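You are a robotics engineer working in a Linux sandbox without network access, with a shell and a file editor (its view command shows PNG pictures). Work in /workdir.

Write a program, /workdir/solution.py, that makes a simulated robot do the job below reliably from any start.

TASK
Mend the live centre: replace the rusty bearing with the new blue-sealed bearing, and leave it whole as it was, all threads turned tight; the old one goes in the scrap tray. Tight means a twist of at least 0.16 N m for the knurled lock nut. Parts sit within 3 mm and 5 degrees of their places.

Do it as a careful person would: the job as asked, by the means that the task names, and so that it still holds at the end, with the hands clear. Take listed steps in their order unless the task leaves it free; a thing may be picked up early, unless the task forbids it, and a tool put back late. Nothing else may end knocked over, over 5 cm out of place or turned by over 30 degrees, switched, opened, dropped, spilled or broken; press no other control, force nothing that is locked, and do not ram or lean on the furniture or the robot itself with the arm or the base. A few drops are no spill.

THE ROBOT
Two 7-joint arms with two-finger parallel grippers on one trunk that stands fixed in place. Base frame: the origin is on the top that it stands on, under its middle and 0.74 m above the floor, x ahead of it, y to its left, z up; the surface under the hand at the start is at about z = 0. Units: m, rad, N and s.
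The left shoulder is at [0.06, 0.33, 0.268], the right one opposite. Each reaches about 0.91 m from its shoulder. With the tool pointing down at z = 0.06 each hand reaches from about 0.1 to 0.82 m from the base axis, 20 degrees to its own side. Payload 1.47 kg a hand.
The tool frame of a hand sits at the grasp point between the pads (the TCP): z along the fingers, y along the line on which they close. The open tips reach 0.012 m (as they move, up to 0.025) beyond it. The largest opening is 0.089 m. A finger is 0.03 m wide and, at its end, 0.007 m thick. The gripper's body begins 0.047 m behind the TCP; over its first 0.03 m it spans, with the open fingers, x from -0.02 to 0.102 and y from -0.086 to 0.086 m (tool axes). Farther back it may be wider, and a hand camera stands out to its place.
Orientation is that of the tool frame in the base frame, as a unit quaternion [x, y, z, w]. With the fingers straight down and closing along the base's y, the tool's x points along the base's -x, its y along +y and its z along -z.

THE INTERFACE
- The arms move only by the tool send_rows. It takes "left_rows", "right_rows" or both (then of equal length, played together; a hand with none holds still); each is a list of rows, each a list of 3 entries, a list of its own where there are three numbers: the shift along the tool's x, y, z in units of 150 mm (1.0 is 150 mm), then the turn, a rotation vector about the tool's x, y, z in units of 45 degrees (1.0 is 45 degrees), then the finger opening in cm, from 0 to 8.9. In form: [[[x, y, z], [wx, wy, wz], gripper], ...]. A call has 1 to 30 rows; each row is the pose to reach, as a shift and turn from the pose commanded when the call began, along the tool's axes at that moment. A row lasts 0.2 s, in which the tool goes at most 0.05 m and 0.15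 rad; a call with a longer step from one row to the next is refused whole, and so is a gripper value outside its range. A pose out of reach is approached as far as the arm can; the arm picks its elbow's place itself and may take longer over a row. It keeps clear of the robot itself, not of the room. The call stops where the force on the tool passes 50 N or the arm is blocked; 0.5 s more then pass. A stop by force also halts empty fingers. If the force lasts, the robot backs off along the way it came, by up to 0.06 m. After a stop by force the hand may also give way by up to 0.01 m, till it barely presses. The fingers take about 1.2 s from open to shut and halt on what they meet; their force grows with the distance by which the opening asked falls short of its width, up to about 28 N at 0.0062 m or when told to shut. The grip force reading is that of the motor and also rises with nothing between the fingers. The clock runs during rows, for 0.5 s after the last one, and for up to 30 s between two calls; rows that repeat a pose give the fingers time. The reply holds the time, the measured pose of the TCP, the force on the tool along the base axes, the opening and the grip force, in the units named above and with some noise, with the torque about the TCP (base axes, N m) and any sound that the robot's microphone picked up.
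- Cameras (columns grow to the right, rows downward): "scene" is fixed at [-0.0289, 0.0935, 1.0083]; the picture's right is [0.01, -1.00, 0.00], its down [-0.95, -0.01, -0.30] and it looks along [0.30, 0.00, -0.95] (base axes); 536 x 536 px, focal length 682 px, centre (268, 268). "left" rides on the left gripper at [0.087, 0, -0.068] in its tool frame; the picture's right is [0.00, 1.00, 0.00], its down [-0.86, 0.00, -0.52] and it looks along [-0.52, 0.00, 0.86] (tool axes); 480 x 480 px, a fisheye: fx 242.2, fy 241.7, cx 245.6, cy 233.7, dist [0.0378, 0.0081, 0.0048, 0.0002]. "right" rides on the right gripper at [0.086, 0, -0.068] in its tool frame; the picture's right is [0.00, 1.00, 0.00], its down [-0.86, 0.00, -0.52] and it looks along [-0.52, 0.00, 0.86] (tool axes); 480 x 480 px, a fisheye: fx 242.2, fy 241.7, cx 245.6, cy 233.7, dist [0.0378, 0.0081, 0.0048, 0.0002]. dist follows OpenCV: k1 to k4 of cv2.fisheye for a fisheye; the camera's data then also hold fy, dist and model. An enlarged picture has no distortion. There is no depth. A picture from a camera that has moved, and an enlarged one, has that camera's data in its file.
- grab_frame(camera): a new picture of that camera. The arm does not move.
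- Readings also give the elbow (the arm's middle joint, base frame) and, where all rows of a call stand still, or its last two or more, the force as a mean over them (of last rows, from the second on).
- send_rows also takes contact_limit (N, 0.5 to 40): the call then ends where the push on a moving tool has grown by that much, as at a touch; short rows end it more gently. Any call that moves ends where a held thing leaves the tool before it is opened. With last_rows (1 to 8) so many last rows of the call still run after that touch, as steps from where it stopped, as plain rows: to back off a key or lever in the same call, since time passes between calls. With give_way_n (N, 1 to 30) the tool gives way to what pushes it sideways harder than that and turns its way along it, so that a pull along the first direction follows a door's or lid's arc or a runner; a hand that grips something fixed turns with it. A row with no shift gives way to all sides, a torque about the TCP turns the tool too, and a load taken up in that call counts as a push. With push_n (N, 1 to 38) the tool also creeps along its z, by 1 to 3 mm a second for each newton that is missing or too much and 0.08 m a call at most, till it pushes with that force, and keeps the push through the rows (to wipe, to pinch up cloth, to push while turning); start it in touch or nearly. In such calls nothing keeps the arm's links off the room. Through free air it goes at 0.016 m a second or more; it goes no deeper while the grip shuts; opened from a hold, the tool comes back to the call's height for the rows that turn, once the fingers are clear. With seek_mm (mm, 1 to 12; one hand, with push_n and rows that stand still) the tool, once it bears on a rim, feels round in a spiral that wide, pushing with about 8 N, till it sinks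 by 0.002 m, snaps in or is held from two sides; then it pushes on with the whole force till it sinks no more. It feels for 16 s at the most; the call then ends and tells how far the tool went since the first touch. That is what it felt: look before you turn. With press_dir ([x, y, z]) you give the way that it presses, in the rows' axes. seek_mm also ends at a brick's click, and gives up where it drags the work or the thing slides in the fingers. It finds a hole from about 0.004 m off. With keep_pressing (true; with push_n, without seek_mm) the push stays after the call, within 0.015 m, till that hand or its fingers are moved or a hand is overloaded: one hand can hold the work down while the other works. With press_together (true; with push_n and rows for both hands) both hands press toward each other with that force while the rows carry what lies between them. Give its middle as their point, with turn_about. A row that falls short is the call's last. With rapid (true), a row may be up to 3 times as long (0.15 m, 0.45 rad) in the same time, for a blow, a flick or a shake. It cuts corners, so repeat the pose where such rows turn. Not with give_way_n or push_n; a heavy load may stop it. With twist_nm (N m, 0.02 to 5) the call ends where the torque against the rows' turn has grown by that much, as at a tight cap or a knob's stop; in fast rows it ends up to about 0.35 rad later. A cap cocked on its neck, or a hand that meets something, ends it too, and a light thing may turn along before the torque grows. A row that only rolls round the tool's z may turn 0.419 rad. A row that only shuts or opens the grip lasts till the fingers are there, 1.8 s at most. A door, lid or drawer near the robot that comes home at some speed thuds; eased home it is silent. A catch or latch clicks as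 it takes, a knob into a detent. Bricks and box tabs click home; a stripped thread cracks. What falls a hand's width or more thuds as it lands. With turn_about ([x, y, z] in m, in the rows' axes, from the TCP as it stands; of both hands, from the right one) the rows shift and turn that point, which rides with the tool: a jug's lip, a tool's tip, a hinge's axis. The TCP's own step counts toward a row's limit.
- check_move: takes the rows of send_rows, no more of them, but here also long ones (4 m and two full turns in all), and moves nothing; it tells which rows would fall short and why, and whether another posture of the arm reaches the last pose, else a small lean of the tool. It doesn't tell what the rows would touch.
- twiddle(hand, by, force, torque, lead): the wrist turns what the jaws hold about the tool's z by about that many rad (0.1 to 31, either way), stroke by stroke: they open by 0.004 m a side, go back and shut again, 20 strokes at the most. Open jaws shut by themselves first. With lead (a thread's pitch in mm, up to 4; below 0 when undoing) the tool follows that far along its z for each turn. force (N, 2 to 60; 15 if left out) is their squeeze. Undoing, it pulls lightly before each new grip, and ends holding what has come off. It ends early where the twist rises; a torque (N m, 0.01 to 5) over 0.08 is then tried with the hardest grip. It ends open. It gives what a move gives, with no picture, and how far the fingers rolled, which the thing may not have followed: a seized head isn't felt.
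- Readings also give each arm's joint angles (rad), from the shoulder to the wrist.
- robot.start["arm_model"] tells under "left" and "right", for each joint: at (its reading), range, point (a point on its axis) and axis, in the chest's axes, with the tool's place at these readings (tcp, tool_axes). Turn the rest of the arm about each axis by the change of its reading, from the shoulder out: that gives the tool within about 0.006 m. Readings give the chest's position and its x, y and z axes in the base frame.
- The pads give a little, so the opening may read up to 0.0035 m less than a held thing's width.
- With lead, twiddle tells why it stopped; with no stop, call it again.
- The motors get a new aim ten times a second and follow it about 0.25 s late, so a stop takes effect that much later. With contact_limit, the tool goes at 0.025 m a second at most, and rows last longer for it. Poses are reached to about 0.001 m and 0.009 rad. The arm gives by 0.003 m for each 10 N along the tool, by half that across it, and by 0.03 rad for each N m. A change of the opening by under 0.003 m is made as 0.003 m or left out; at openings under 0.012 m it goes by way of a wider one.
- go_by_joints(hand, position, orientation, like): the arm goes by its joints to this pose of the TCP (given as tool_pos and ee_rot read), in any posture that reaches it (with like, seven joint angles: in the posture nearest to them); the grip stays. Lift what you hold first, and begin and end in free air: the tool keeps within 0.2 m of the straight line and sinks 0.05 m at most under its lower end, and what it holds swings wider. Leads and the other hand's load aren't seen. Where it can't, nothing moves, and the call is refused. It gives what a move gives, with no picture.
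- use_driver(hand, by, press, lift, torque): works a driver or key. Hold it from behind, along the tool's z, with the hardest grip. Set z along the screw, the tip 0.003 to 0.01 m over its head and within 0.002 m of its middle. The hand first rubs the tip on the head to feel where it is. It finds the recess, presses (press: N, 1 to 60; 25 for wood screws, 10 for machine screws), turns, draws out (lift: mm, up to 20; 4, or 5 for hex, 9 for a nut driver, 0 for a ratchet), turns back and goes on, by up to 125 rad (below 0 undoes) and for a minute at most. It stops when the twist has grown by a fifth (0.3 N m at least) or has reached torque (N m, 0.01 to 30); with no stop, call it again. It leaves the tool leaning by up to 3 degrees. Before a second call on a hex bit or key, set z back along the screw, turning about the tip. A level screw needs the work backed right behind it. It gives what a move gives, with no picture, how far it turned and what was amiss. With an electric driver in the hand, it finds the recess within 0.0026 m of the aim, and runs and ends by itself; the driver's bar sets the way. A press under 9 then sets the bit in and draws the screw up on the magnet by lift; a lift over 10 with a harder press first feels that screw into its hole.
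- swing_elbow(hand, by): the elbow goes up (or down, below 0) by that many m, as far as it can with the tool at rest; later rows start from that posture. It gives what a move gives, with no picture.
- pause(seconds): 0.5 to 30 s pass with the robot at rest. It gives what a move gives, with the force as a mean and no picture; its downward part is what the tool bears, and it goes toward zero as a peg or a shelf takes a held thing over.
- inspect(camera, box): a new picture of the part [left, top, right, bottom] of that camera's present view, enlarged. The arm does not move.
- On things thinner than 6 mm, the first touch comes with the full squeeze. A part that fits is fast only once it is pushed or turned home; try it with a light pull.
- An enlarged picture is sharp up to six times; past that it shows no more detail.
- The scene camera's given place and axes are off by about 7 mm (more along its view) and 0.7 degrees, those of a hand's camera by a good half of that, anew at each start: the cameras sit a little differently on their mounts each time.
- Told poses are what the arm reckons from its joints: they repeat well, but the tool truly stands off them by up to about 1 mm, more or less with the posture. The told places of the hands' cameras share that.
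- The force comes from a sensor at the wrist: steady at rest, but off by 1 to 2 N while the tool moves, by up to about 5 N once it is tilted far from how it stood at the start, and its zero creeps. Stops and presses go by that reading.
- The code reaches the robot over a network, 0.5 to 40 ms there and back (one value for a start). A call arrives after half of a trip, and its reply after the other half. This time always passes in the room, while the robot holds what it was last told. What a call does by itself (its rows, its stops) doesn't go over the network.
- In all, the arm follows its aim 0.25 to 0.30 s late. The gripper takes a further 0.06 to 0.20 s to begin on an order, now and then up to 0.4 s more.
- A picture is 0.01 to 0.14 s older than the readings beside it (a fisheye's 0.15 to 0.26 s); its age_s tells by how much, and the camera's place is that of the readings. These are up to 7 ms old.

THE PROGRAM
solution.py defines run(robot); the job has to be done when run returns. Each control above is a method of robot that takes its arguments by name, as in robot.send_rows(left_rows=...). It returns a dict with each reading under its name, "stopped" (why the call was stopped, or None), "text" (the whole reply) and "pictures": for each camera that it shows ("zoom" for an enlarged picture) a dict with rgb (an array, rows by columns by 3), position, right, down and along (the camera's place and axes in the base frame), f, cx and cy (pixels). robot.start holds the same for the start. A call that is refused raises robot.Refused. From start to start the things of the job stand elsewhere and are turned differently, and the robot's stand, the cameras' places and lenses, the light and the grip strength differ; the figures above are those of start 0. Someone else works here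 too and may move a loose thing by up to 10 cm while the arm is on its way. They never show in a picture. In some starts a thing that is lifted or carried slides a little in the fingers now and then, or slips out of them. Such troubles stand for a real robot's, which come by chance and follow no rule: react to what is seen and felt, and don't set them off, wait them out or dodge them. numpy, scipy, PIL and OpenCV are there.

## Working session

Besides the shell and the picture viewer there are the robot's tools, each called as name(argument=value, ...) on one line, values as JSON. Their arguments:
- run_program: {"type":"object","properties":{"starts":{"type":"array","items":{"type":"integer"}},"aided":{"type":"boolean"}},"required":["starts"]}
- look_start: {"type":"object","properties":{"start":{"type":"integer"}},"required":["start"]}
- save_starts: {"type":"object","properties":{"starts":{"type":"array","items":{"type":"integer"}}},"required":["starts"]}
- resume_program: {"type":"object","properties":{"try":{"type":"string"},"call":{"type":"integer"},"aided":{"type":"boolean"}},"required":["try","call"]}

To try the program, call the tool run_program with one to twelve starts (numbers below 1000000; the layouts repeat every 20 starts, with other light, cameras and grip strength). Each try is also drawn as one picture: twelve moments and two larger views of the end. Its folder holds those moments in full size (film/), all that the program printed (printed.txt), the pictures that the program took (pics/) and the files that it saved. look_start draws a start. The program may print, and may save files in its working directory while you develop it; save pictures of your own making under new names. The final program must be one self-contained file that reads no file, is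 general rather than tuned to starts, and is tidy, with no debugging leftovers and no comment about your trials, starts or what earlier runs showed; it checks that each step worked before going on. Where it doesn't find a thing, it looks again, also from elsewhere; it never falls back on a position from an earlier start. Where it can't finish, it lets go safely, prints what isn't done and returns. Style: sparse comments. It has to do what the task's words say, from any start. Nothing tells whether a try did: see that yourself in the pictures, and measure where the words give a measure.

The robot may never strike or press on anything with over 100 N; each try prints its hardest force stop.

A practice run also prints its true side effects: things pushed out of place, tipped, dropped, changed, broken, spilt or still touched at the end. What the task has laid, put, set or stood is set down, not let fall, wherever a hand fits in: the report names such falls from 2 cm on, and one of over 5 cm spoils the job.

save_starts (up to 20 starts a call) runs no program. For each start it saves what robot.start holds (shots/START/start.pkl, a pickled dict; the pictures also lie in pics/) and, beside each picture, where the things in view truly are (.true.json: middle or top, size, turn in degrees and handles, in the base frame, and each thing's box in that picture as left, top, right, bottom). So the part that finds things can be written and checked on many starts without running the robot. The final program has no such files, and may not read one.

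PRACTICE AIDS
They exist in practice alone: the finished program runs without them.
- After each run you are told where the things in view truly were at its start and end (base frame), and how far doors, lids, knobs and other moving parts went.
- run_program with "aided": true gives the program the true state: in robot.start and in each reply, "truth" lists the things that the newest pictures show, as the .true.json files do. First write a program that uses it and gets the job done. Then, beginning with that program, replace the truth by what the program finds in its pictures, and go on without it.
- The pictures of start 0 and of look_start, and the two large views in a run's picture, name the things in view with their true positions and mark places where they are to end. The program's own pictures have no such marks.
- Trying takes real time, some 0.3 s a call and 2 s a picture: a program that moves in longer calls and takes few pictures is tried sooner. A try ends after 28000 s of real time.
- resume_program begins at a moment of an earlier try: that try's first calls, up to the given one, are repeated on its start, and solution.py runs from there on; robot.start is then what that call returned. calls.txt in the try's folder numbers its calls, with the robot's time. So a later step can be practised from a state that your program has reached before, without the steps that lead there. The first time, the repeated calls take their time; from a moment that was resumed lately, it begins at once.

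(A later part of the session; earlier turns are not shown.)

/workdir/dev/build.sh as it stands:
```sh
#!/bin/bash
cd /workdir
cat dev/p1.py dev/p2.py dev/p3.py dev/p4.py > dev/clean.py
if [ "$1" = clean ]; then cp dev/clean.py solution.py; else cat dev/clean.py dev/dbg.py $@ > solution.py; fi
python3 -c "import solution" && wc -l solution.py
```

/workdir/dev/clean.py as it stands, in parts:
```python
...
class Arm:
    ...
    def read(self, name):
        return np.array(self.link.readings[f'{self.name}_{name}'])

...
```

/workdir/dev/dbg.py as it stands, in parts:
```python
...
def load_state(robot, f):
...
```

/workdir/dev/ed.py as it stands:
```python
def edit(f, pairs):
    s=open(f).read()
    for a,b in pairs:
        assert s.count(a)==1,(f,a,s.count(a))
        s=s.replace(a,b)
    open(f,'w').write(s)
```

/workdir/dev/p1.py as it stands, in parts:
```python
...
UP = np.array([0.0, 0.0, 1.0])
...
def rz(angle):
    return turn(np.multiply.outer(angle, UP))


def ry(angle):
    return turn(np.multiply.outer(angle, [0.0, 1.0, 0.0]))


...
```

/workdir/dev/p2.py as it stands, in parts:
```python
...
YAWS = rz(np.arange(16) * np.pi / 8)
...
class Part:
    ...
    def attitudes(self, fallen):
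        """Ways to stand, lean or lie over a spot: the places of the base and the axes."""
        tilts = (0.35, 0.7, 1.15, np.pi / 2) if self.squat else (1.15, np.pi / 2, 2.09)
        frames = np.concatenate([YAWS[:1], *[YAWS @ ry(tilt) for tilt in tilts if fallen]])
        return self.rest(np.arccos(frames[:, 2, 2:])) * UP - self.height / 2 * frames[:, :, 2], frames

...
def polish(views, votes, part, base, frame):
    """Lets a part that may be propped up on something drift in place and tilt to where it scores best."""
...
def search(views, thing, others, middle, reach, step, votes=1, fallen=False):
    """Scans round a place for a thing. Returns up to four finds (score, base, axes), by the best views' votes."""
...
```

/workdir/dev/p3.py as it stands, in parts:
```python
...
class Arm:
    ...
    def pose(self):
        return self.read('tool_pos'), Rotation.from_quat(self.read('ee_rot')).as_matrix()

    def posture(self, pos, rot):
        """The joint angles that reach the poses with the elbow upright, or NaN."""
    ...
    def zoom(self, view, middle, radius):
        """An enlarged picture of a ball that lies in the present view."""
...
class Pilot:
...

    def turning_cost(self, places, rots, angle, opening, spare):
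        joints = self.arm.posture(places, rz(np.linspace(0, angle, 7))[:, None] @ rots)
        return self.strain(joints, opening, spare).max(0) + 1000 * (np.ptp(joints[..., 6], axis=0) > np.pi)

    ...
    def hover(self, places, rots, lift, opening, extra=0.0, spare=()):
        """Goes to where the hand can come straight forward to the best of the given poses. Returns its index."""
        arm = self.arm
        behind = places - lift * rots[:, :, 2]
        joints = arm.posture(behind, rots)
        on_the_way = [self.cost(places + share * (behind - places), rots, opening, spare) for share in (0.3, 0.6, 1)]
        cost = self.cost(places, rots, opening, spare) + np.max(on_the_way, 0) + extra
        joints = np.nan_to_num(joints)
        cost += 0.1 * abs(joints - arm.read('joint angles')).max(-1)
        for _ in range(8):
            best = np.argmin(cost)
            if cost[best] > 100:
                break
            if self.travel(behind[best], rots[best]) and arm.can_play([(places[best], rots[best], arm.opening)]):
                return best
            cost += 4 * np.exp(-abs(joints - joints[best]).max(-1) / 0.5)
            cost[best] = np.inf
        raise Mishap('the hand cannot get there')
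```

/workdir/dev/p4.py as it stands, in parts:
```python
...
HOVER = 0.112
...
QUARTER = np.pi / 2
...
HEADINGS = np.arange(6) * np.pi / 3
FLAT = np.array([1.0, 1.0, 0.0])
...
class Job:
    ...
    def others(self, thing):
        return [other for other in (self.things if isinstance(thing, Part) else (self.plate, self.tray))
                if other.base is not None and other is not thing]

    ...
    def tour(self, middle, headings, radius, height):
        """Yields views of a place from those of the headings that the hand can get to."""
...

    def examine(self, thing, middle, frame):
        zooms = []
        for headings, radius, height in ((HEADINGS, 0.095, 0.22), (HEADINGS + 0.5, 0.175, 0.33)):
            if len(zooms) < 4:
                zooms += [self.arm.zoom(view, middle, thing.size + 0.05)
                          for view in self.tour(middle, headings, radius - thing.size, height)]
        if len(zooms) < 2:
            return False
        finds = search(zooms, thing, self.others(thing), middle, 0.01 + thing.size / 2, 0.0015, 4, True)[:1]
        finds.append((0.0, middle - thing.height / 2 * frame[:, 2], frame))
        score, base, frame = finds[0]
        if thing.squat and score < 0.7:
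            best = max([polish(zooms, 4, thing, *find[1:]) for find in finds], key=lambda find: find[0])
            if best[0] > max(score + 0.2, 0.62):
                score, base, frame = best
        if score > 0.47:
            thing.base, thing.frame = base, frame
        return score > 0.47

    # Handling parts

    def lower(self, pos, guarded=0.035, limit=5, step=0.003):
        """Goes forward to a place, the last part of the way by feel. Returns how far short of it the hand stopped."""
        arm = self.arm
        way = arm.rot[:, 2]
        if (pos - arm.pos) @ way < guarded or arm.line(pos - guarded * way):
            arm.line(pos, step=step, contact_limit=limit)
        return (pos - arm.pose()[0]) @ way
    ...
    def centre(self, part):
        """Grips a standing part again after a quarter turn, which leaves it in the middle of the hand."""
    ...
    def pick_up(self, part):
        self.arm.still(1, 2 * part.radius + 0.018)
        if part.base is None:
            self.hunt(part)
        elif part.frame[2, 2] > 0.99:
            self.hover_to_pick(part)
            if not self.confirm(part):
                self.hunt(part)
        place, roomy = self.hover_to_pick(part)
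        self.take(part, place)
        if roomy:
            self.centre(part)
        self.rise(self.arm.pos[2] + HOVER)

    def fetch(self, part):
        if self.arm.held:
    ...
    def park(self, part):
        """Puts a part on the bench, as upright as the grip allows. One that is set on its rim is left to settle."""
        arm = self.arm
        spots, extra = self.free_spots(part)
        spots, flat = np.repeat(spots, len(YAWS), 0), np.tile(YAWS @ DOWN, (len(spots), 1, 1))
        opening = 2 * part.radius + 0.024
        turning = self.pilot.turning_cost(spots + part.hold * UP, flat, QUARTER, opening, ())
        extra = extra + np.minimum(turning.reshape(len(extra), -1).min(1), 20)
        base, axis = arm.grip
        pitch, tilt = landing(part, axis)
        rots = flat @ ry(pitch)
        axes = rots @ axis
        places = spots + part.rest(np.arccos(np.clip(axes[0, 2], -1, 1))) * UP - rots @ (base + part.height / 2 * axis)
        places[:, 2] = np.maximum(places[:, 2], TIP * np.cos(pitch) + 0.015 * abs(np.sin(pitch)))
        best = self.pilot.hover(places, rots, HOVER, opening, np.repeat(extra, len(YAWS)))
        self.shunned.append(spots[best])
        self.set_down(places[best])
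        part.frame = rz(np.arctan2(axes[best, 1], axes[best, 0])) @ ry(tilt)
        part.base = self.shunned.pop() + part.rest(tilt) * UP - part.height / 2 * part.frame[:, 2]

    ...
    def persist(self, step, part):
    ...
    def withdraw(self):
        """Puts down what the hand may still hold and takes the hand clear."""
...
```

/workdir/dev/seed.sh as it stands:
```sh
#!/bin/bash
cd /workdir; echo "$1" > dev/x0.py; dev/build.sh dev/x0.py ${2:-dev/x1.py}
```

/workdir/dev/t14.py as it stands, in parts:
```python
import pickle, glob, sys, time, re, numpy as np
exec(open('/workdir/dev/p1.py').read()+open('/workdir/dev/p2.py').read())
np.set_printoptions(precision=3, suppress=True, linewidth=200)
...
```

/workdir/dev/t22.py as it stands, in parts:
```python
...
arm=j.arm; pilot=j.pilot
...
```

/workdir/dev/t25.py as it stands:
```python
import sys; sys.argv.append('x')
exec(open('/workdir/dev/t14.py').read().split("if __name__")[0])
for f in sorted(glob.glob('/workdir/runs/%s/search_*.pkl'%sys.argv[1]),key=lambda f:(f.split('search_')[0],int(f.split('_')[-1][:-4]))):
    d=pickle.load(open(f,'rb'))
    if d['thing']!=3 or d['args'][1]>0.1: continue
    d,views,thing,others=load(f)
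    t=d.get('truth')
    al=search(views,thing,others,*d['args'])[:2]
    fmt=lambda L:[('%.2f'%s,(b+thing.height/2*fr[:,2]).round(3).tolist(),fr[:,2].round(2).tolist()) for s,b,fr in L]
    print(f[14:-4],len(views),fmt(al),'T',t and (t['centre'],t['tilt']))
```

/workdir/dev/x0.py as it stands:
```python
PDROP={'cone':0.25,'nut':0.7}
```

View /workdir/dev/o.png

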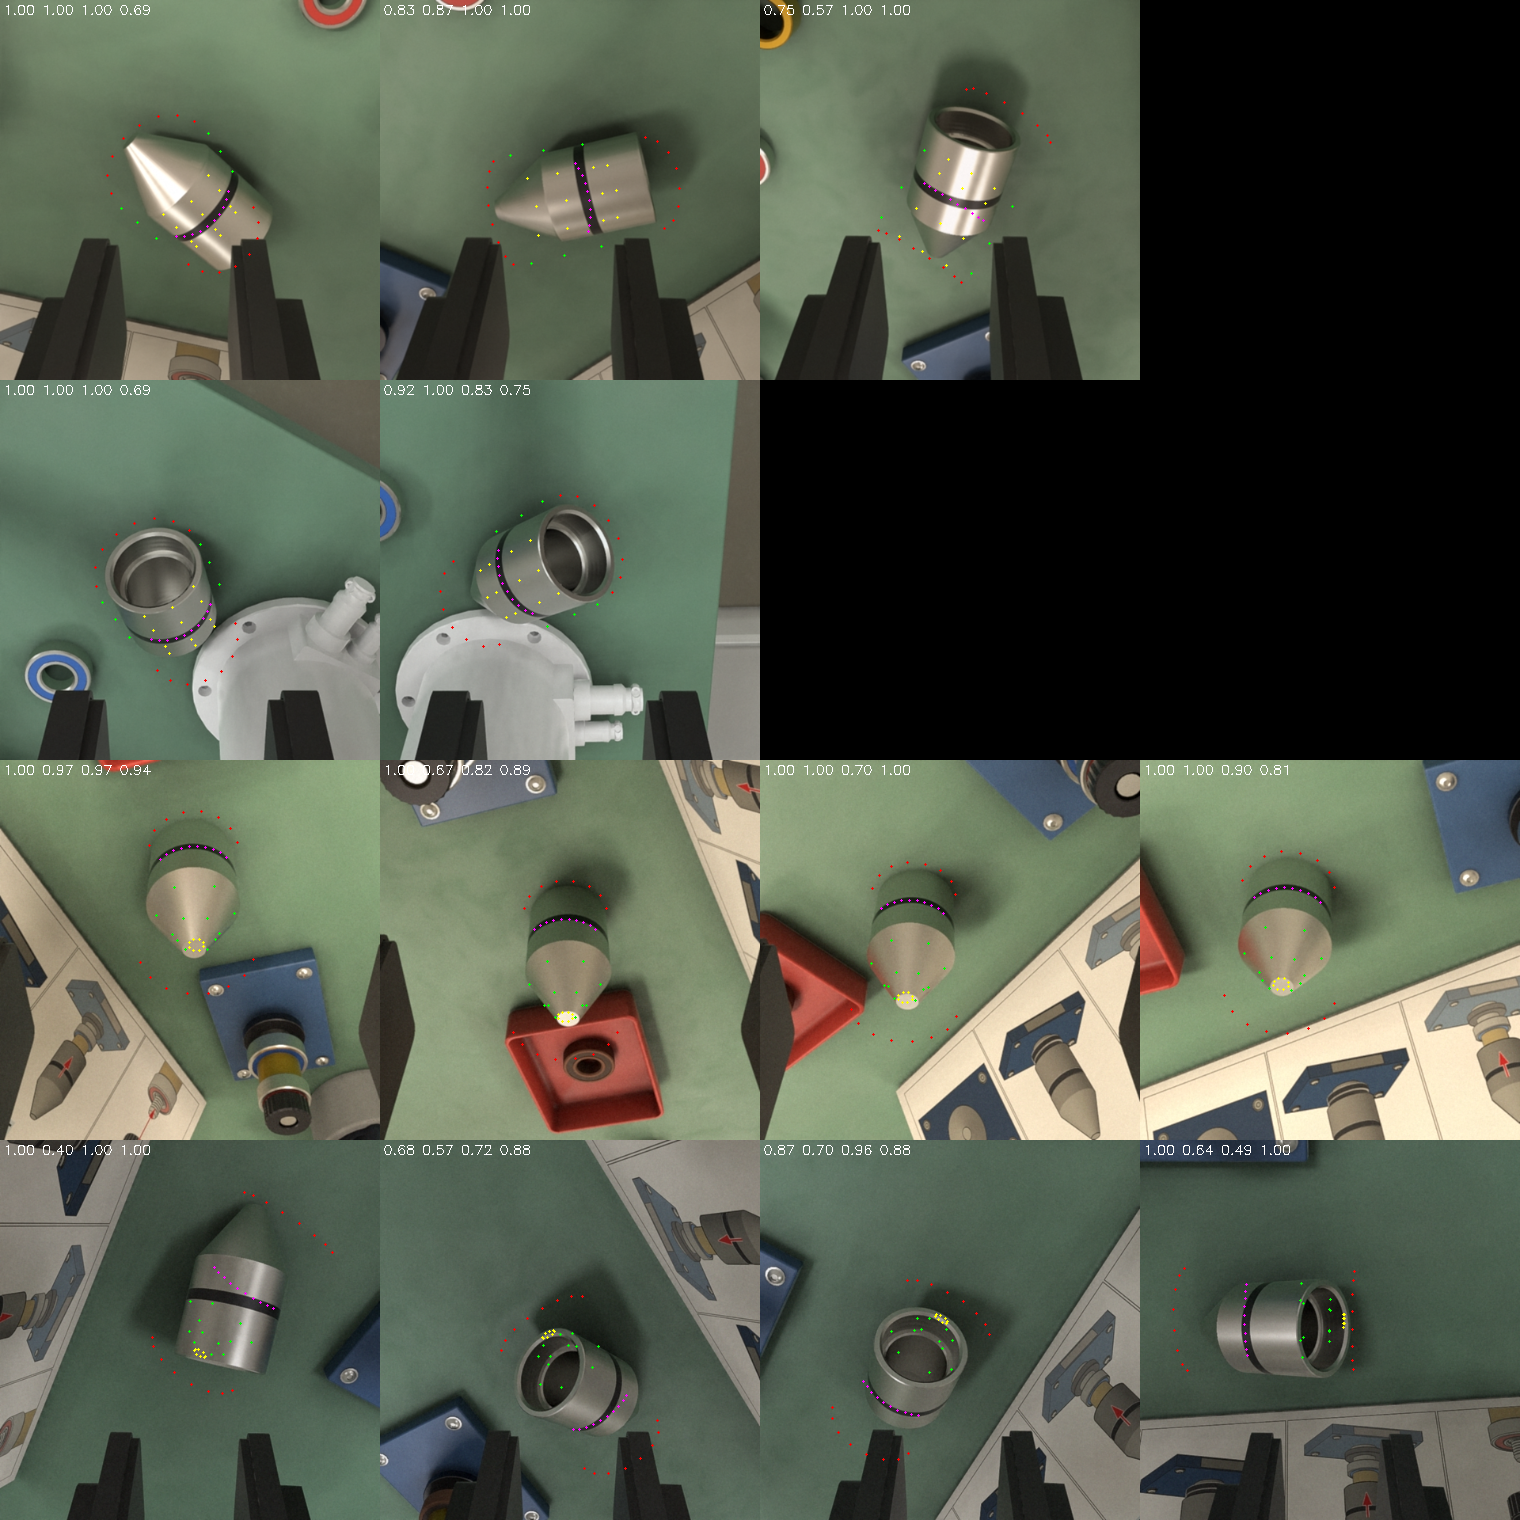

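```bash
cd /workdir && cat > /tmp/e.py <<'EOF'
exec(open('dev/ed.py').read())
edit('dev/p2.py',[("""        tilts = (0.35, 0.7, 1.15, np.pi / 2) if self.squat else (1.15, np.pi / 2, 2.09)
        frames = np.concatenate([YAWS[:1], *[YAWS @ ry(tilt) for tilt in tilts if fallen]])
""","""        tilts, count = ((0.35, 0.7, 1.15, np.pi / 2), 16) if self.squat else ((1.15, np.pi / 2, 2.09), 32)
        yaws = rz(np.arange(count) * 2 * np.pi / count)
        frames = np.concatenate([yaws[:1], *[yaws @ ry(tilt) for tilt in tilts if fallen]])
""")])
edit('dev/p4.py',[("middle, 0.01 + thing.size / 2, 0.0015, 4, True)[:1]","middle, max(thing.size, 0.02), 0.0015, 4, True)[:1]")])
EOF
python3 /tmp/e.py; sed -i "s/al=search(views,thing,others,\*d\['args'\])\[:2\]/al=search(views,thing,others,d['args'][0],0.051,0.0015,4,True)[:2]/" dev/t25.py;  time python3 dev/t25.py '0*' > /tmp/cone2.txt; grep -v '\[\] T' /tmp/cone2.txt | cut -c1-200
```

```text
017_start8/search_787 3 [('0.59', [0.292, 0.086, 0.027], [0.8, 0.33, -0.5]), ('0.33', [0.307, 0.113, 0.026], [-0.71, -0.71, 0.0])] T ([0.283, 0.086, 0.044], 0)
017_start8/search_800 3 [('0.94', [0.286, 0.086, 0.026], [-0.71, -0.71, 0.0]), ('0.60', [0.309, 0.109, 0.026], [-0.71, -0.71, 0.0])] T ([0.283, 0.086, 0.044], 0)
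017_start8/search_1011 4 [('0.54', [0.297, 0.093, 0.027], [-0.48, -0.72, -0.5])] T ([0.283, 0.086, 0.044], 0)
017_start8/search_1023 4 [('0.70', [0.287, 0.086, 0.026], [-0.71, -0.71, 0.0]), ('0.38', [0.309, 0.11, 0.026], [-0.71, -0.71, 0.0])] T ([0.283, 0.086, 0.044], 0)
017_start8/search_1066 4 [('0.52', [0.291, 0.091, 0.027], [0.72, 0.48, -0.5]), ('0.23', [0.315, 0.111, 0.026], [-0.56, -0.83, 0.0])] T ([0.283, 0.086, 0.044], 0)
017_start8/search_1078 4 [('0.69', [0.286, 0.087, 0.026], [-0.71, -0.71, 0.0]), ('0.39', [0.308, 0.11, 0.026], [-0.71, -0.71, 0.0])] T ([0.283, 0.086, 0.044], 0)
017_start8/search_1103 4 [('0.66', [0.286, 0.086, 0.026], [-0.71, -0.71, 0.0]), ('0.48', [0.309, 0.11, 0.026], [-0.71, -0.71, 0.0])] T ([0.283, 0.086, 0.044], 0)
018_start28/search_359 2 [('0.22', [0.037, 0.295, 0.026], [0.83, 0.56, 0.0]), ('0.21', [0.077, 0.293, 0.026], [-0.83, 0.56, 0.0])] T None
018_start34/search_505 8 [('0.41', [0.268, -0.152, 0.044], [0.0, 0.0, 1.0])] T None
018_start34/search_534 9 [('0.52', [0.269, -0.152, 0.044], [0.0, 0.0, 1.0])] T None
018_start34/search_627 9 [('0.59', [0.268, -0.152, 0.044], [0.0, 0.0, 1.0])] T None
018_start34/search_651 8 [('0.21', [0.383, -0.075, 0.026], [0.38, 0.92, 0.0])] T None
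018_start34/search_719 9 [('0.45', [0.269, -0.153, 0.044], [0.0, 0.0, 1.0])] T None
018_start34/search_810 9 [('0.42', [0.268, -0.153, 0.044], [0.0, 0.0, 1.0])] T None
018_start34/search_824 3 [('0.21', [0.25, 0.2, 0.026], [0.83, -0.56, 0.0])] T None
020_start47/search_491 7 [('0.38', [0.376, 0.495, 0.026], [0.98, -0.2, 0.0]), ('0.23', [0.367, 0.464, 0.026], [0.92, -0.38, 0.0])] T None
020_start47/search_517 8 [('0.25', [0.368, 0.516, 0.026], [0.98, -0.2, 0.0]), ('0.20', [0.367, 0.467, 0.026], [1.0, 0.0, 0.0])] T None
023_start61/search_59 2 [('0.58', [0.033, 0.231, 0.027], [0.61, 0.61, -0.5]), ('0.32', [0.014, 0.207, 0.026], [0.56, 0.83, 0.0])] T ([0.034, 0.229, 0.027], 120)
023_start61/search_108 8 [('0.21', [0.426, -0.045, 0.027], [-0.87, 0.0, -0.5]), ('0.21', [0.4, -0.001, 0.026], [0.98, 0.2, 0.0])] T ([0.034, 0.229, 0.027], 120)
023_start61/search_114 2 [('0.58', [0.034, 0.232, 0.027], [0.61, 0.61, -0.5]), ('0.34', [0.002, 0.224, 0.026], [0.71, -0.71, 0.0])] T ([0.034, 0.229, 0.027], 120)
023_start61/search_147 6 [('0.32', [0.449, 0.032, 0.026], [1.0, 0.0, 0.0]), ('0.25', [0.437, 0.084, 0.026], [1.0, 0.0, 0.0])] T ([0.034, 0.229, 0.027], 120)
023_start61/search_169 6 [('0.37', [0.449, 0.037, 0.026], [1.0, 0.0, 0.0]), ('0.24', [0.439, 0.079, 0.026], [1.0, 0.0, 0.0])] T ([0.034, 0.229, 0.027], 120)
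023_start61/search_196 8 [('0.25', [0.44, -0.055, 0.026], [0.98, 0.2, 0.0]), ('0.23', [0.465, -0.082, 0.026], [0.2, 0.98, 0.0])] T ([0.034, 0.229, 0.027], 120)
023_start61/search_244 2 [('0.59', [0.034, 0.231, 0.027], [0.61, 0.61, -0.5]), ('0.33', [0.002, 0.229, 0.026], [1.0, 0.0, 0.0])] T ([0.034, 0.229, 0.027], 120)
023_start61/search_273 7 [('0.23', [0.479, -0.349, 0.026], [0.92, 0.38, 0.0])] T ([0.034, 0.229, 0.027], 120)
023_start64/search_70 5 [('0.92', [0.168, 0.122, 0.044], [0.0, 0.0, 1.0]), ('0.24', [0.186, 0.172, 0.026], [-0.38, -0.92, 0.0])] T ([0.168, 0.122, 0.044], 0)
023_start67/search_76 6 [('0.97', [0.158, 0.641, 0.044], [0.0, 0.0, 1.0])] T ([0.157, 0.64, 0.044], 0)
023_start68/search_85 5 [('0.95', [0.284, 0.087, 0.044], [0.0, 0.0, 1.0])] T ([0.284, 0.088, 0.044], 0)
023_start74/search_57 5 [('0.95', [0.238, -0.142, 0.026], [0.71, -0.71, 0.0]), ('0.61', [0.215, -0.119, 0.026], [0.71, -0.71, 0.0])] T ([0.239, -0.144, 0.026], 90)
026_start105/search_81 9 [('0.97', [0.325, -0.005, 0.027], [-0.33, 0.8, -0.5]), ('0.42', [0.341, -0.029, 0.026], [-0.56, 0.83, 0.0])] T None
026_start105/search_131 5 [('0.89', [0.334, 0.042, 0.027], [0.48, -0.72, -0.5]), ('0.23', [0.324, 0.069, 0.026], [0.38, -0.92, 0.0])] T None
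026_start105/search_145 4 [('0.81', [0.331, 0.041, 0.027], [0.33, -0.8, -0.5]), ('0.23', [0.317, 0.074, 0.026], [0.56, -0.83, 0.0])] T None
026_start105/search_171 8 [('0.31', [0.455, -0.018, 0.026], [1.0, 0.0, 0.0]), ('0.24', [0.442, 0.016, 0.026], [1.0, 0.0, 0.0])] T None
026_start105/search_193 6 [('0.37', [0.456, -0.015, 0.026], [1.0, 0.0, 0.0]), ('0.25', [0.447, 0.018, 0.026], [1.0, 0.0, 0.0])] T None
026_start105/search_229 5 [('0.87', [0.334, 0.042, 0.027], [0.48, -0.72, -0.5]), ('0.25', [0.308, 0.059, 0.026], [0.56, -0.83, 0.0])] T None
026_start105/search_273 4 [('0.87', [0.341, 0.045, 0.027], [0.33, -0.8, -0.5]), ('0.22', [0.33, 0.081, 0.026], [0.56, -0.83, 0.0])] T None
026_start105/search_290 5 [('0.92', [0.342, 0.045, 0.027], [0.33, -0.8, -0.5]), ('0.21', [0.337, 0.08, 0.026], [0.2, -0.98, 0.0])] T None
026_start105/search_307 5 [('0.88', [0.337, 0.043, 0.027], [0.17, -0.85, -0.5]), ('0.30', [0.317, 0.065, 0.026], [0.56, -0.83, 0.0])] T None
026_start105/search_324 5 [('0.82', [0.342, 0.045, 0.027], [0.33, -0.8, -0.5])] T None
026_start105/search_347 7 [('0.38', [0.456, -0.014, 0.026], [1.0, 0.0, 0.0]), ('0.27', [0.445, 0.018, 0.026], [1.0, 0.0, 0.0])] T None
026_start105/search_379 4 [('0.84', [0.341, 0.044, 0.027], [0.33, -0.8, -0.5]), ('0.25', [0.332, 0.074, 0.026], [0.38, -0.92, 0.0])] T None
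026_start105/search_399 6 [('0.24', [0.471, -0.131, 0.026], [0.2, 0.98, 0.0]), ('0.23', [0.448, -0.1, 0.026], [1.0, 0.0, 0.0])] T None
026_start105/search_420 6 [('0.39', [0.457, -0.013, 0.026], [1.0, 0.0, 0.0]), ('0.27', [0.443, 0.022, 0.026], [1.0, 0.0, 0.0])] T None
026_start105/search_437 5 [('0.89', [0.341, 0.045, 0.027], [0.33, -0.8, -0.5]), ('0.25', [0.342, 0.08, 0.026], [-0.0, -1.0, 0.0])] T None
026_start105/search_462 5 [('0.86', [0.342, 0.045, 0.027], [0.33, -0.8, -0.5])] T None
026_start105/search_479 5 [('0.86', [0.338, 0.043, 0.027], [0.17, -0.85, -0.5]), ('0.23', [0.338, 0.076, 0.026], [0.2, -0.98, 0.0])] T None
026_start105/search_541 5 [('0.90', [0.341, 0.045, 0.027], [0.33, -0.8, -0.5]), ('0.21', [0.332, 0.077, 0.026], [0.2, -0.98, 0.0])] T None
026_start105/search_561 6 [('0.22', [0.43, -0.5, 0.026], [0.92, 0.38, 0.0])] T None
026_start105/search_578 5 [('0.86', [0.338, 0.043, 0.027], [0.17, -0.85, -0.5]), ('0.30', [0.32, 0.067, 0.026], [0.56, -0.83, 0.0])] T None
026_start105/search_626 6 [('0.27', [0.455, -0.028, 0.026], [1.0, 0.0, 0.0]), ('0.22', [0.446, -0.104, 0.026], [1.0, 0.0, 0.0])] T None
026_start105/search_692 5 [('0.87', [0.338, 0.043, 0.027], [0.17, -0.85, -0.5]), ('0.31', [0.339, 0.073, 0.026], [-0.2, -0.98, 0.0])] T None
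026_start105/search_762 5 [('0.88', [0.342, 0.045, 0.027], [0.33, -0.8, -0.5])] T None
026_start105/search_776 4 [('0.79', [0.342, 0.045, 0.027], [0.33, -0.8, -0.5]), ('0.25', [0.342, 0.075, 0.026], [-0.0, -1.0, 0.0])] T None
026_start105/search_817 7 [('0.24', [0.438, 0.112, 0.026], [0.98, 0.2, 0.0])] T None
026_start105/search_834 5 [('0.87', [0.337, 0.043, 0.027], [0.17, -0.85, -0.5]), ('0.29', [0.335, 0.074, 0.026], [0.2, -0.98, 0.0])] T None
026_start105/search_902 2 [('0.21', [0.032, 0.256, 0.026], [0.71, 0.71, 0.0])] T None
026_start109/search_76 6 [('0.98', [0.178, 0.76, 0.044], [0.0, 0.0, 1.0])] T None
real	4m37.133s
user	4m35.647s
sys	0m1.032s
```

```bash
cd /workdir && cat > /tmp/e.py <<'EOF'
exec(open('dev/ed.py').read())
edit('dev/p3.py',[("""    def turning_cost(self""","""    def approach_cost(self, places, rots, lift, opening, spare=()):
        costs = [self.cost(places - share * lift * rots[:, :, 2], rots, opening, spare) for share in (0, 0.3, 0.6, 1)]
        return costs[0] + np.max(costs[1:], 0)

    def turning_cost(self"""),
("""        joints = arm.posture(behind, rots)
        on_the_way = [self.cost(places + share * (behind - places), rots, opening, spare) for share in (0.3, 0.6, 1)]
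        cost = self.cost(places, rots, opening, spare) + np.max(on_the_way, 0) + extra
        joints = np.nan_to_num(joints)
        cost += 0.1""","""        joints = np.nan_to_num(arm.posture(behind, rots))
        cost = self.approach_cost(places, rots, lift, opening, spare) + extra
        cost += 0.1"""),
])
s=open('dev/p4.py').read()
a=s.index("    def examine(self"); b=s.index("    # Handling parts")
s=s[:a]+'''    def examine(self, thing, middle, frame):
        """Looks at a place from close by, in case of doubt twice. Returns whether the thing is there, and notes how."""
        zooms = []
        for headings, radius, height in ((HEADINGS, 0.095, 0.22), (HEADINGS + 0.5, 0.175, 0.33)):
            zooms += [self.arm.zoom(view, middle, thing.size + 0.05)
                      for view in self.tour(middle, headings, radius - thing.size, height)]
            score, base, frame = locate(zooms, thing, self.others(thing), middle, frame)
            middle = base + thing.height / 2 * frame[:, 2]
            if len(zooms) > 3 and not 0.33 < score < 0.7:
                break
        if score > 0.47:
            thing.base, thing.frame = base, frame
        return score > 0.47

'''+s[b:]
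open('dev/p4.py','w').write(s)
edit('dev/p4.py',[("""        turning = self.pilot.turning_cost(spots + part.hold * UP, flat, QUARTER, opening, ())
        extra = extra + np.minimum(turning.reshape(len(extra), -1).min(1), 20)
""","""        retaking = self.pilot.turning_cost(spots + part.hold * UP, flat, QUARTER, opening)
        retaking += self.pilot.approach_cost(spots + part.hold * UP, flat, HOVER, opening)
        extra = extra + np.minimum(2 * retaking.reshape(len(extra), -1).min(1), 30)
"""),
("""        if roomy:
            self.centre(part)
""","""        if roomy:
            self.centre(part)
        else:
            self.shunned.append(place * FLAT)
""")])
edit('dev/p3.py',[("angle, opening, spare):","angle, opening, spare=()):")])
open('dev/p2.py','a').write('''

def locate(views, thing, others, middle, frame):
    """The score, base and axes of a thing that close views show near a supposed pose."""
    finds = [(0.0, middle - thing.height / 2 * frame[:, 2], frame)]
    if len(views) > 1:
        finds = search(views, thing, others, middle, max(thing.size, 0.02), 0.0015, 4, True)[:1] + finds
        if thing.squat and finds[0][0] < 0.7:
            best = max([polish(views, 4, thing, *find[1:]) for find in finds], key=lambda find: find[0])
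            if best[0] > max(finds[0][0] + 0.2, 0.62):
                return best
    return finds[0]
''')
EOF
python3 /tmp/e.py; dev/build.sh; python3 dev/t22.py 026_start101 218 "j.park(j.blue)" 4 | cut -c1-200; grep -v "^      #" runs/024_start81/log.txt | grep -n "rusty" | cut -c1-200
```

```text
1434 solution.py
at [0.1239 0.1708 0.1375] [ 1.288  0.199  0.091  2.089  0.243  0.827 -1.534] blue bearing [('plate', array([0.2596, 0.1599, 0.    ])), ('scrap tray', array([ 0.2591, -0.1404,  0.    ])), ('spindle', a
walls [(array([-0.0024,  1.    ,  0.    ]), np.float64(0.7046216112874456)), (array([ 0.0024, -1.    , -0.    ]), np.float64(0.9946380177762371)), (array([ 1.    ,  0.0024, -0.    ]), np.float64(0.709
>> park blue bearing t=363 #218
3.01 (0.0 0.0 3.0) [0.1621 0.1722 0.0278] pitch 0.20 [ 1.26  0.23  0.    2.04  0.26  0.87 -1.66] |  effort 0.0
3.02 (0.0 0.0 3.0) [0.1617 0.1716 0.0278] pitch 0.20 [ 1.28  0.15  0.    2.16  0.26  0.75 -1.26] |  effort 0.0
3.07 (0.0 0.0 3.0) [0.1611 0.1712 0.0278] pitch 0.20 [ 1.31  0.1   0.    2.25  0.2   0.64 -0.81] |  effort 0.0
3.08 (0.0 0.0 3.0) [0.1621 0.1736 0.0278] pitch 0.20 [ 1.28  0.37  0.    1.8   0.17  1.1  -2.35] |  effort 0.0
0 max 0.00 mean 0.00 0  effort 0.0
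0.17 max 0.66 mean 0.14 32 other:s12:4 effort 0.0
0.2 max 5.00 mean 1.69 32 other:s12:-10 effort 0.0
0.25 max 12.54 mean 5.42 27 other:s10:7 other:s11:4 other:s12:-22 effort 0.0
0.33 max 26.35 mean 8.84 18 other:s10:-3 other:s11:-7 other:s12:-33 effort 0.0
0.42 max 58.05 mean 15.82 15 other:s9:-0 other:s10:-17 other:s11:-22 other:s12:-48 other:s14:5 effort 0.0
80:>> scrap rusty bearing t=336 #236
81:>> pull_off rusty bearing t=336 #236
83:The test lets the rusty bearing fall at 10 of 12 [ 0.262 -0.137  0.141]
84:Trying again: the rusty bearing has slipped out.
85:>> recover rusty bearing t=354 #245
87:   felt rusty bearing False -5.2 mm over its seat
88:>> hunt rusty bearing t=369 #252
89:   search rusty bearing 6 views 0.55 4.7s [('0.96', ([ 0.2617, -0.1099,  0.01  ]), ([0., 0., 1.])), ('0.74', ([ 0.3043, -0.1012,  0.0256]), ([0.91, 0.  , 0.41])), ('0.70', ([ 0.3043, -0.1652,  0.02
90:   search rusty bearing 6 views 0.18 0.5s [('1.00', ([ 0.2623, -0.1112,  0.01  ]), ([0., 0., 1.])), ('0.29', ([ 0.2483, -0.0812,  0.0221]), ([-0.46, -0.46,  0.76])), ('0.28', ([ 0.2783, -0.0812,  0
91:   search rusty bearing 6 views 0.020920164833920778 0.4s [('1.00', ([ 0.2617, -0.1104,  0.01  ]), ([0., 0., 1.]))]
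92:   examine rusty bearing True [ 0.2623 -0.1112  0.01  ] est [ 0.2617 -0.1104  0.004 ] true [0.262, -0.111, 0.01] tilt 0 z [0.004, 0.016] @404 err [-0.3  0.6  0. ] [0. 0. 1.]
93:The hunt ends: rusty bearing at [ 0.262 -0.11   0.01 ] tilt 0 true ([0.262, -0.111, 0.01], 0)
94:>> scrap rusty bearing t=404 #290
95:>> pick_up rusty bearing t=404 #290
97:   score rusty bearing ['1.00', '0.25', '0.23', '0.21']
98:   score rusty bearing ['1.00', '0.26']
100:   confirm rusty bearing True est [ 0.262  -0.1104  0.004 ] true [0.262, -0.111, 0.01] tilt 0 z [0.004, 0.016] @408 err [-0.   0.6  0. ]
103:   PEEK  rusty bearing true-expected (tool axes, mm) [-1.   0.1 -0.6] tilt 0 z [0.116, 0.129] @420
109:   PEEK  rusty bearing true-expected (tool axes, mm) [-0.8  0.3 -0.4] tilt 0 z [0.116, 0.128] @422/workdir/dev/t22.py:27: RuntimeWarning: invalid value encountered in multiply
  ex=extra+0*cost
```

```bash
cd /workdir && cat > dev/x6.py <<'EOF'
def run(robot):
    j = load_state(robot, '/workdir/runs/%s/state_%d.pkl' % (RUN, K))
    if VIA: j.persist(j.put_by, j.rusty)
    j.persist(j.scrap, j.rusty)
    j.withdraw()
EOF
dev/seed.sh "RUN,K,VIA='024_start81',290,0" dev/x6.py
```

```text
1440 solution.py
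```

resume_program(try="024_start81", call=290, aided=true)

```text
start 81: the program ran to its end; ended at 432 s after 26 calls; force stops 0; side effects: centre bearing old was dropped, not set down; picture: runs/027_start81/film.png
truly, at the start (base frame, m): blue-sealed bearing middle [0.122, 0.196, 0.006], turned -32.0 degrees; cone head middle [0.26, 0.16, 0.076], turned -90.0 degrees; centre scrap top [0.26, -0.14, 0.004], turned -90.0 degrees; leaflet middle [0.501, 0.111, 0.133], turned -85.0 degrees; scrap tray middle [0.26, -0.14, 0.014], turned -90.0 degrees
truly, at the end (base frame, m): blue-sealed bearing middle [0.122, 0.196, 0.006], turned -32.0 degrees; brass spacer middle [0.244, 0.289, 0.009], turned -45.0 degrees; red-sealed bearing middle [0.333, -0.015, 0.006], turned -155.0 degrees; cone head middle [0.133, 0.063, 0.044], turned -136.0 degrees; knurled lock nut middle [0.277, 0.031, 0.007], turned -1.0 degrees; rusty bearing middle [0.26, -0.139, 0.01], turned -29.0 degrees; centre scrap top [0.26, -0.14, 0.004], turned -90.0 degrees; scrap tray middle [0.26, -0.14, 0.014], turned -90.0 degrees; blue valve middle [0.27, -0.31, 0.038], turned -90.0 degrees; red valve middle [0.27, -0.37, 0.038], turned -90.0 degrees; valve block middle [0.27, -0.37, 0.008], turned -90.0 degrees; yellow valve middle [0.27, -0.43, 0.038], turned -90.0 degrees; leaflet middle [0.501, 0.111, 0.133], turned -85.0 degrees
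```

```bash
cd /workdir && dev/seed.sh "RUN,K,VIA='024_start81',290,1" dev/x6.py
```

```text
1440 solution.py
```

resume_program(try="024_start81", call=290, aided=true)

```text
start 81: the program ran to its end; ended at 464 s after 48 calls; force stops 0; side effects: centre bearing old was dropped, not set down; picture: runs/028_start81/film.png
truly, at the start (base frame, m): blue-sealed bearing middle [0.122, 0.196, 0.006], turned -32.0 degrees; cone head middle [0.26, 0.16, 0.076], turned -90.0 degrees; centre scrap top [0.26, -0.14, 0.004], turned -90.0 degrees; leaflet middle [0.501, 0.111, 0.133], turned -85.0 degrees; scrap tray middle [0.26, -0.14, 0.014], turned -90.0 degrees
truly, at the end (base frame, m): blue-sealed bearing middle [0.122, 0.196, 0.006], turned -32.0 degrees; brass spacer middle [0.244, 0.289, 0.009], turned -45.0 degrees; red-sealed bearing middle [0.333, -0.015, 0.006], turned -155.0 degrees; cone head middle [0.133, 0.063, 0.044], turned -136.0 degrees; knurled lock nut middle [0.277, 0.031, 0.007], turned -1.0 degrees; rusty bearing middle [0.26, -0.139, 0.01], turned -11.0 degrees; centre scrap top [0.26, -0.14, 0.004], turned -90.0 degrees; scrap tray middle [0.26, -0.14, 0.014], turned -90.0 degrees; blue valve middle [0.27, -0.31, 0.038], turned -90.0 degrees; red valve middle [0.27, -0.37, 0.038], turned -90.0 degrees; valve block middle [0.27, -0.37, 0.008], turned -90.0 degrees; yellow valve middle [0.27, -0.43, 0.038], turned -90.0 degrees; leaflet middle [0.501, 0.111, 0.133], turned -85.0 degrees
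```

```bash
cd /workdir && ls runs/020_start34 runs/022_start34 | grep -v pkl; grep -n "rusty\|SOUND" runs/020_start34/log.txt | cut -c1-220 | head -30; echo; grep -v "^      #" runs/022_start34/log.txt | cut -c1-220 | head -40
```

```text
runs/020_start34:
calls.txt
film
film.png
pics
printed.txt
room.png
solution.py

runs/022_start34:
calls.txt
film
film.png
log.txt
pics
printed.txt
solution.py

>> scrap rusty bearing t=346 #213
>> pick_up rusty bearing t=346 #213
   hover right [ 0.4171 -0.3295  0.1423] strain 0.00 q [ 0.054 -0.251 -0.051  2.567 -0.021  0.829 -2.332]
Trying again: the rusty bearing is not between the fingers.
>> recover rusty bearing t=359 #219
   hover right [ 0.1414 -0.0566  0.1495] strain 0.00 q [ 1.272 -0.557  0.014  2.787  0.003  0.906 -1.859]
   felt rusty bearing False -5.5 mm over its seat
>> hunt rusty bearing t=374 #226
   search rusty bearing 5 views 0.5 3.3s [('0.69', ([ 0.3658, -0.25  ,  0.01  ]), ([0., 0., 1.])), ('0.42', ([ 0.5058, -0.402 ,  0.021 ]), ([-0.92,  0.38,  0.  ])), ('0.38', ([ 0.4778, -0.38  ,  0.006 ]), ([0., 0., 1.]))
   search rusty bearing 5 views 0.020920164833920778 0.3s [('0.80', ([ 0.3666, -0.2499,  0.0168]), ([0.34, 0.  , 0.94]))]
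   examine rusty bearing True [ 0.3658 -0.25    0.01  ]  [0.3429 0.     0.9394]
>> scrap rusty bearing t=401 #253
>> pick_up rusty bearing t=401 #253
   hover right [ 0.4142 -0.2499  0.1405] strain 0.00 q [0.14  0.077 0.042 2.187 0.068 1.276 0.147]
Trying again: the fingers met something on the way to the rusty bearing.
>> recover rusty bearing t=412 #260
   hover right [ 0.1414 -0.0566  0.1495] strain 0.00 q [ 1.244 -0.55   0.038  2.779  0.023  0.916 -0.696]
   felt rusty bearing False -6.0 mm over its seat
>> hunt rusty bearing t=428 #268
   search rusty bearing 6 views 0.5 3.9s [('0.84', ([ 0.3685, -0.2499,  0.01  ]), ([0., 0., 1.])), ('0.45', ([ 0.4725, -0.3659,  0.021 ]), ([-0.71,  0.71,  0.  ])), ('0.44', ([ 0.5045, -0.4099,  0.006 ]), ([0., 0., 1.]))
   search rusty bearing 5 views 0.020920164833920778 0.3s [('0.78', ([ 0.3656, -0.2498,  0.0168]), ([ 0.24, -0.24,  0.94]))]
   examine rusty bearing True [ 0.3685 -0.2499  0.01  ]  [ 0.2425 -0.2425  0.9394]
>> scrap rusty bearing t=459 #297
>> pick_up rusty bearing t=459 #297
   hover right [ 0.3993 -0.2835  0.1405] strain 0.00 q [-0.016 -0.072 -0.017  2.377  0.295  1.155 -2.552]
Trying again: the rusty bearing has slipped out.
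>> recover rusty bearing t=474 #304
   hover right [ 0.1414 -0.0566  0.1495] strain 0.00 q [ 1.276 -0.552  0.007  2.782  0.003  0.911 -1.861]
   felt rusty bearing False -6.1 mm over its seat
>> hunt rusty bearing t=488 #311
   search rusty bearing 6 views 0.5 3.7s [('0.87', ([ 0.3433, -0.2675,  0.01  ]), ([0., 0., 1.])), ('0.45', ([ 0.5033, -0.3995,  0.021 ]), ([1., 0., 0.])), ('0.37', ([ 0.4673, -0.3915,  0.021 ]), ([0.71, 0.71, 0.  ])), (
   search rusty bearing 5 views 0.020920164833920778 0.2s [('0.75', ([ 0.3426, -0.2674,  0.01  ]), ([0., 0., 1.]))]
   examine rusty bearing True [ 0.3433 -0.2675  0.01  ]  [0. 0. 1.]
>> scrap rusty bearing t=516 #338
>> pick_up rusty bearing t=516 #338
   hover right [ 0.3334 -0.2897  0.1437] strain 0.00 q [ 0.045 -0.656 -0.021  2.892  0.236  0.84  -1.3  ]
   score rusty bearing ['1.00']
   score rusty bearing ['1.00']
   share 0.76
   confirm rusty bearing True grep: runs/020_start34/log.txt: No such file or directory
```

```bash
cd /workdir && grep -n "rusty\|SOUND\|Trying\|Giving" runs/020_start34/printed.txt | cut -c1-220 | head -20; tail -5 runs/020_start34/printed.txt | cut -c1-300; sed -n 150,175p runs/020_start34/calls.txt | cut -c1-200; grep -v "^      #" runs/022_start34/log.txt | cut -c1-220 | tail -22
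```

```text
139:>> scrap rusty bearing t=228 #124
140:>> pull_off rusty bearing t=228 #124
149:      SOUND heard: thud
150:Trying again: the rusty bearing has slipped out.
151:>> recover rusty bearing t=242 #132
159:   felt rusty bearing False -5.8 mm over its seat
160:>> hunt rusty bearing t=255 #139
168:   search rusty bearing 5 views 0.5 2.9s [('0.87', array([ 0.226 , -0.1012,  0.006 ]), array([0., 0., 1.])), ('0.32', array([ 0.482 , -0.3812,  0.006 ]), array([0., 0., 1.])), ('0.27', array([ 0.522 , -0.4292,  0.006
175:   search rusty bearing 4 views 0.020920164833920778 0.2s [('0.97', array([ 0.2238, -0.0996,  0.006 ]), array([0., 0., 1.]))]
176:   examine rusty bearing True [ 0.226  -0.1012  0.006 ]  [0. 0. 1.]
177:>> scrap rusty bearing t=283 #165
178:>> pick_up rusty bearing t=283 #165
184:   score rusty bearing ['1.00']
185:   score rusty bearing ['1.00']
187:   confirm rusty bearing True 
197:      SOUND heard: thud
198:Trying again: the rusty bearing has slipped out.
199:>> recover rusty bearing t=304 #181
206:   felt rusty bearing False -6.2 mm over its seat
207:>> hunt rusty bearing t=317 #187
      #364 541.2 send2 p=[0.3897, -0.3022, 0.0864] yaw=135 tilt=22.8 F=[0.5, -0.2, 0.1] Tz=-0.010 w=0.0660  
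      #365 544.8 send18 p=[0.4007, -0.3125, 0.0496] yaw=135 tilt=23.0 F=[0.3, -0.1, 0.0] Tz=0.000 w=0.0660 {'contact_limit': 5} stopped in row 15 (right hand): the force on the tool change
Trying again: the fingers met something on the way to the rusty bearing.
Giving up: the rusty bearing could not be handled. Not done: put the rusty bearing in the scrap tray; fit the blue bearing; fit the spacer; fit the red bearing; fit the lock nut; fit the cone head.
      #366 547.7 send12 p=[0.3535, -0.2656, 0.2071] yaw=135 tilt=22.9 F=[0.4, -0.1, -0.3] Tz=-0.020 w=0.0660  
150 268.3 s go_by_joints
151 268.6 s grab_frame
152 272.6 s go_by_joints
153 272.9 s grab_frame
154 272.9 s inspect
155 275.2 s go_by_joints
156 275.4 s grab_frame
157 275.5 s inspect
158 276.4 s go_by_joints
159 280.1 s go_by_joints
160 280.9 s go_by_joints
161 281.2 s grab_frame
162 281.3 s inspect
163 283.2 s go_by_joints
164 283.5 s grab_frame
165 283.5 s inspect
166 285.3 s send_rows
167 286.3 s go_by_joints
168 291.0 s go_by_joints
169 292.2 s go_by_joints
170 292.2 s check_move
171 292.4 s grab_frame
172 292.4 s inspect
173 293.3 s send_rows
174 293.3 s check_move
175 294.5 s send_rows
   search rusty bearing 6 views 0.5 3.9s [('0.74', ([ 0.3481, -0.2663,  0.025 ]), ([-0.92,  0.38,  0.  ])), ('0.48', ([ 0.4721, -0.3663,  0.021 ]), ([-0.71,  0.71,  0.  ])), ('0.45', ([ 0.5121, -0.3903,  0.021 ]), ([0.71
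   search rusty bearing 5 views 0.020920164833920778 0.1s [('0.79', ([ 0.3519, -0.273 ,  0.01  ]), ([0., 0., 1.]))]
   examine rusty bearing True [ 0.3481 -0.2663  0.025 ]  [0. 0. 1.]
>> scrap rusty bearing t=581 #391
>> pick_up rusty bearing t=581 #391
   hover right [ 0.3427 -0.2952  0.1437] strain 0.00 q [-0.01  -0.611  0.021  2.864  0.265  0.827  1.799]
   score rusty bearing ['0.93']
   score rusty bearing ['1.00']
   share 0.71
   confirm rusty bearing True 
   hover right [ 0.341  -0.2944  0.1437] strain 0.00 q [-0.01  -0.625  0.023  2.875  0.265  0.829  1.803]
   hover right [ 0.3651 -0.2609  0.1437] strain 0.00 q [ 0.323 -0.274 -0.038  2.557 -0.122  1.04  -0.426]
   score scrap tray ['0.88', '0.61', '0.56', '0.47']
   score scrap tray ['0.90', '0.61', '0.56', '0.46']
   share 0.76
   confirm scrap tray True 
   hover right [ 0.3654 -0.2618  0.1437] strain 0.00 q [ 0.321 -0.274 -0.04   2.557 -0.122  1.04  -0.426]
   score scrap tray ['0.99', '0.68', '0.62', '0.48']
   score scrap tray ['1.00', '0.64', '0.64']
   share 0.77
   confirm scrap tray True 
The steps are done.
```

```bash
cd /workdir && cat > dev/x7.py <<'EOF'
def run(robot):
    robot.pause(seconds=1)
EOF
dev/seed.sh "" dev/x7.py; ls runs/020_start34/state*
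```

```text
1437 solution.py
runs/020_start34/state_105.pkl
runs/020_start34/state_111.pkl
runs/020_start34/state_118.pkl
runs/020_start34/state_124.pkl
runs/020_start34/state_131.pkl
runs/020_start34/state_165.pkl
runs/020_start34/state_178.pkl
runs/020_start34/state_213.pkl
runs/020_start34/state_24.pkl
runs/020_start34/state_246.pkl
runs/020_start34/state_284.pkl
runs/020_start34/state_30.pkl
runs/020_start34/state_322.pkl
runs/020_start34/state_36.pkl
runs/020_start34/state_360.pkl
runs/020_start34/state_92.pkl
runs/020_start34/state_98.pkl
```

resume_program(try="020_start34", call=213, aided=true)

```text
start 34: the program ran to its end; ended at 348 s after 1 calls; force stops 0; side effects: centre bearing old was dropped, not set down; picture: runs/029_start34/film.png
truly, at the start (base frame, m): blue-sealed bearing middle [0.044, 0.141, 0.006], turned 24.0 degrees; cone head middle [0.141, -0.057, 0.076], turned -45.0 degrees; centre scrap top [0.354, -0.269, 0.004], turned -45.0 degrees; red valve middle [0.523, -0.424, 0.038], turned -45.0 degrees; blue valve middle [0.481, -0.382, 0.038], turned -45.0 degrees; leaflet middle [0.355, 0.022, 0.133], turned -35.0 degrees; yellow valve middle [0.566, -0.466, 0.038], turned -45.0 degrees; valve block middle [0.523, -0.424, 0.008], turned -45.0 degrees; scrap tray middle [0.354, -0.269, 0.014], turned -45.0 degrees
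truly, at the end (base frame, m): blue-sealed bearing middle [0.044, 0.141, 0.006], turned 24.0 degrees; brass spacer middle [-0.076, -0.086, 0.009], turned 17.0 degrees; red-sealed bearing middle [0.049, -0.096, 0.006], turned -23.0 degrees; cone head middle [0.268, -0.153, 0.044], turned -90.0 degrees; knurled lock nut middle [-0.034, -0.129, 0.007], turned 64.0 degrees; rusty bearing middle [0.367, -0.25, 0.01], turned 145.0 degrees; centre scrap top [0.354, -0.269, 0.004], turned -45.0 degrees; blue valve middle [0.481, -0.382, 0.038], turned -45.0 degrees; red valve middle [0.523, -0.424, 0.038], turned -45.0 degrees; scrap tray middle [0.354, -0.269, 0.014], turned -45.0 degrees; valve block middle [0.523, -0.424, 0.008], turned -45.0 degrees; yellow valve middle [0.566, -0.466, 0.038], turned -45.0 degrees; leaflet middle [0.355, 0.022, 0.133], turned -35.0 degrees
```

```bash
cd /workdir && dev/seed.sh "RUN,K,VIA='020_start34',213,0" dev/x6.py
```

```text
1440 solution.py
```

resume_program(try="020_start34", call=213, aided=true)

```text
start 34: the program ran to its end; ended at 431 s after 71 calls; force stops 0; side effects: none; picture: runs/030_start34/film.png
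truly, at the start (base frame, m): blue-sealed bearing middle [0.044, 0.141, 0.006], turned 24.0 degrees; cone head middle [0.141, -0.057, 0.076], turned -45.0 degrees; centre scrap top [0.354, -0.269, 0.004], turned -45.0 degrees; red valve middle [0.523, -0.424, 0.038], turned -45.0 degrees; blue valve middle [0.481, -0.382, 0.038], turned -45.0 degrees; leaflet middle [0.355, 0.022, 0.133], turned -35.0 degrees; yellow valve middle [0.566, -0.466, 0.038], turned -45.0 degrees; valve block middle [0.523, -0.424, 0.008], turned -45.0 degrees; scrap tray middle [0.354, -0.269, 0.014], turned -45.0 degrees
truly, at the end (base frame, m): blue-sealed bearing middle [0.044, 0.141, 0.006], turned 24.0 degrees; brass spacer middle [-0.076, -0.086, 0.009], turned 17.0 degrees; red-sealed bearing middle [0.049, -0.096, 0.006], turned -23.0 degrees; cone head middle [0.268, -0.153, 0.044], turned -90.0 degrees; knurled lock nut middle [-0.034, -0.129, 0.007], turned 64.0 degrees; rusty bearing middle [0.354, -0.269, 0.01], turned 145.0 degrees; centre scrap top [0.354, -0.268, 0.004], turned -45.0 degrees; scrap tray middle [0.354, -0.268, 0.014], turned -45.0 degrees; blue valve middle [0.481, -0.382, 0.038], turned -45.0 degrees; red valve middle [0.523, -0.424, 0.038], turned -45.0 degrees; valve block middle [0.523, -0.424, 0.008], turned -45.0 degrees; leaflet middle [0.355, 0.022, 0.133], turned -35.0 degrees; yellow valve middle [0.566, -0.466, 0.038], turned -45.0 degrees
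Trying again: the fingers have not closed on the rusty bearing as they should.
```

```bash
cd /workdir && dev/seed.sh "PDROP={'cone':0.45,'nut':0.7}" dev/x5.py
```

```text
1467 solution.py
```

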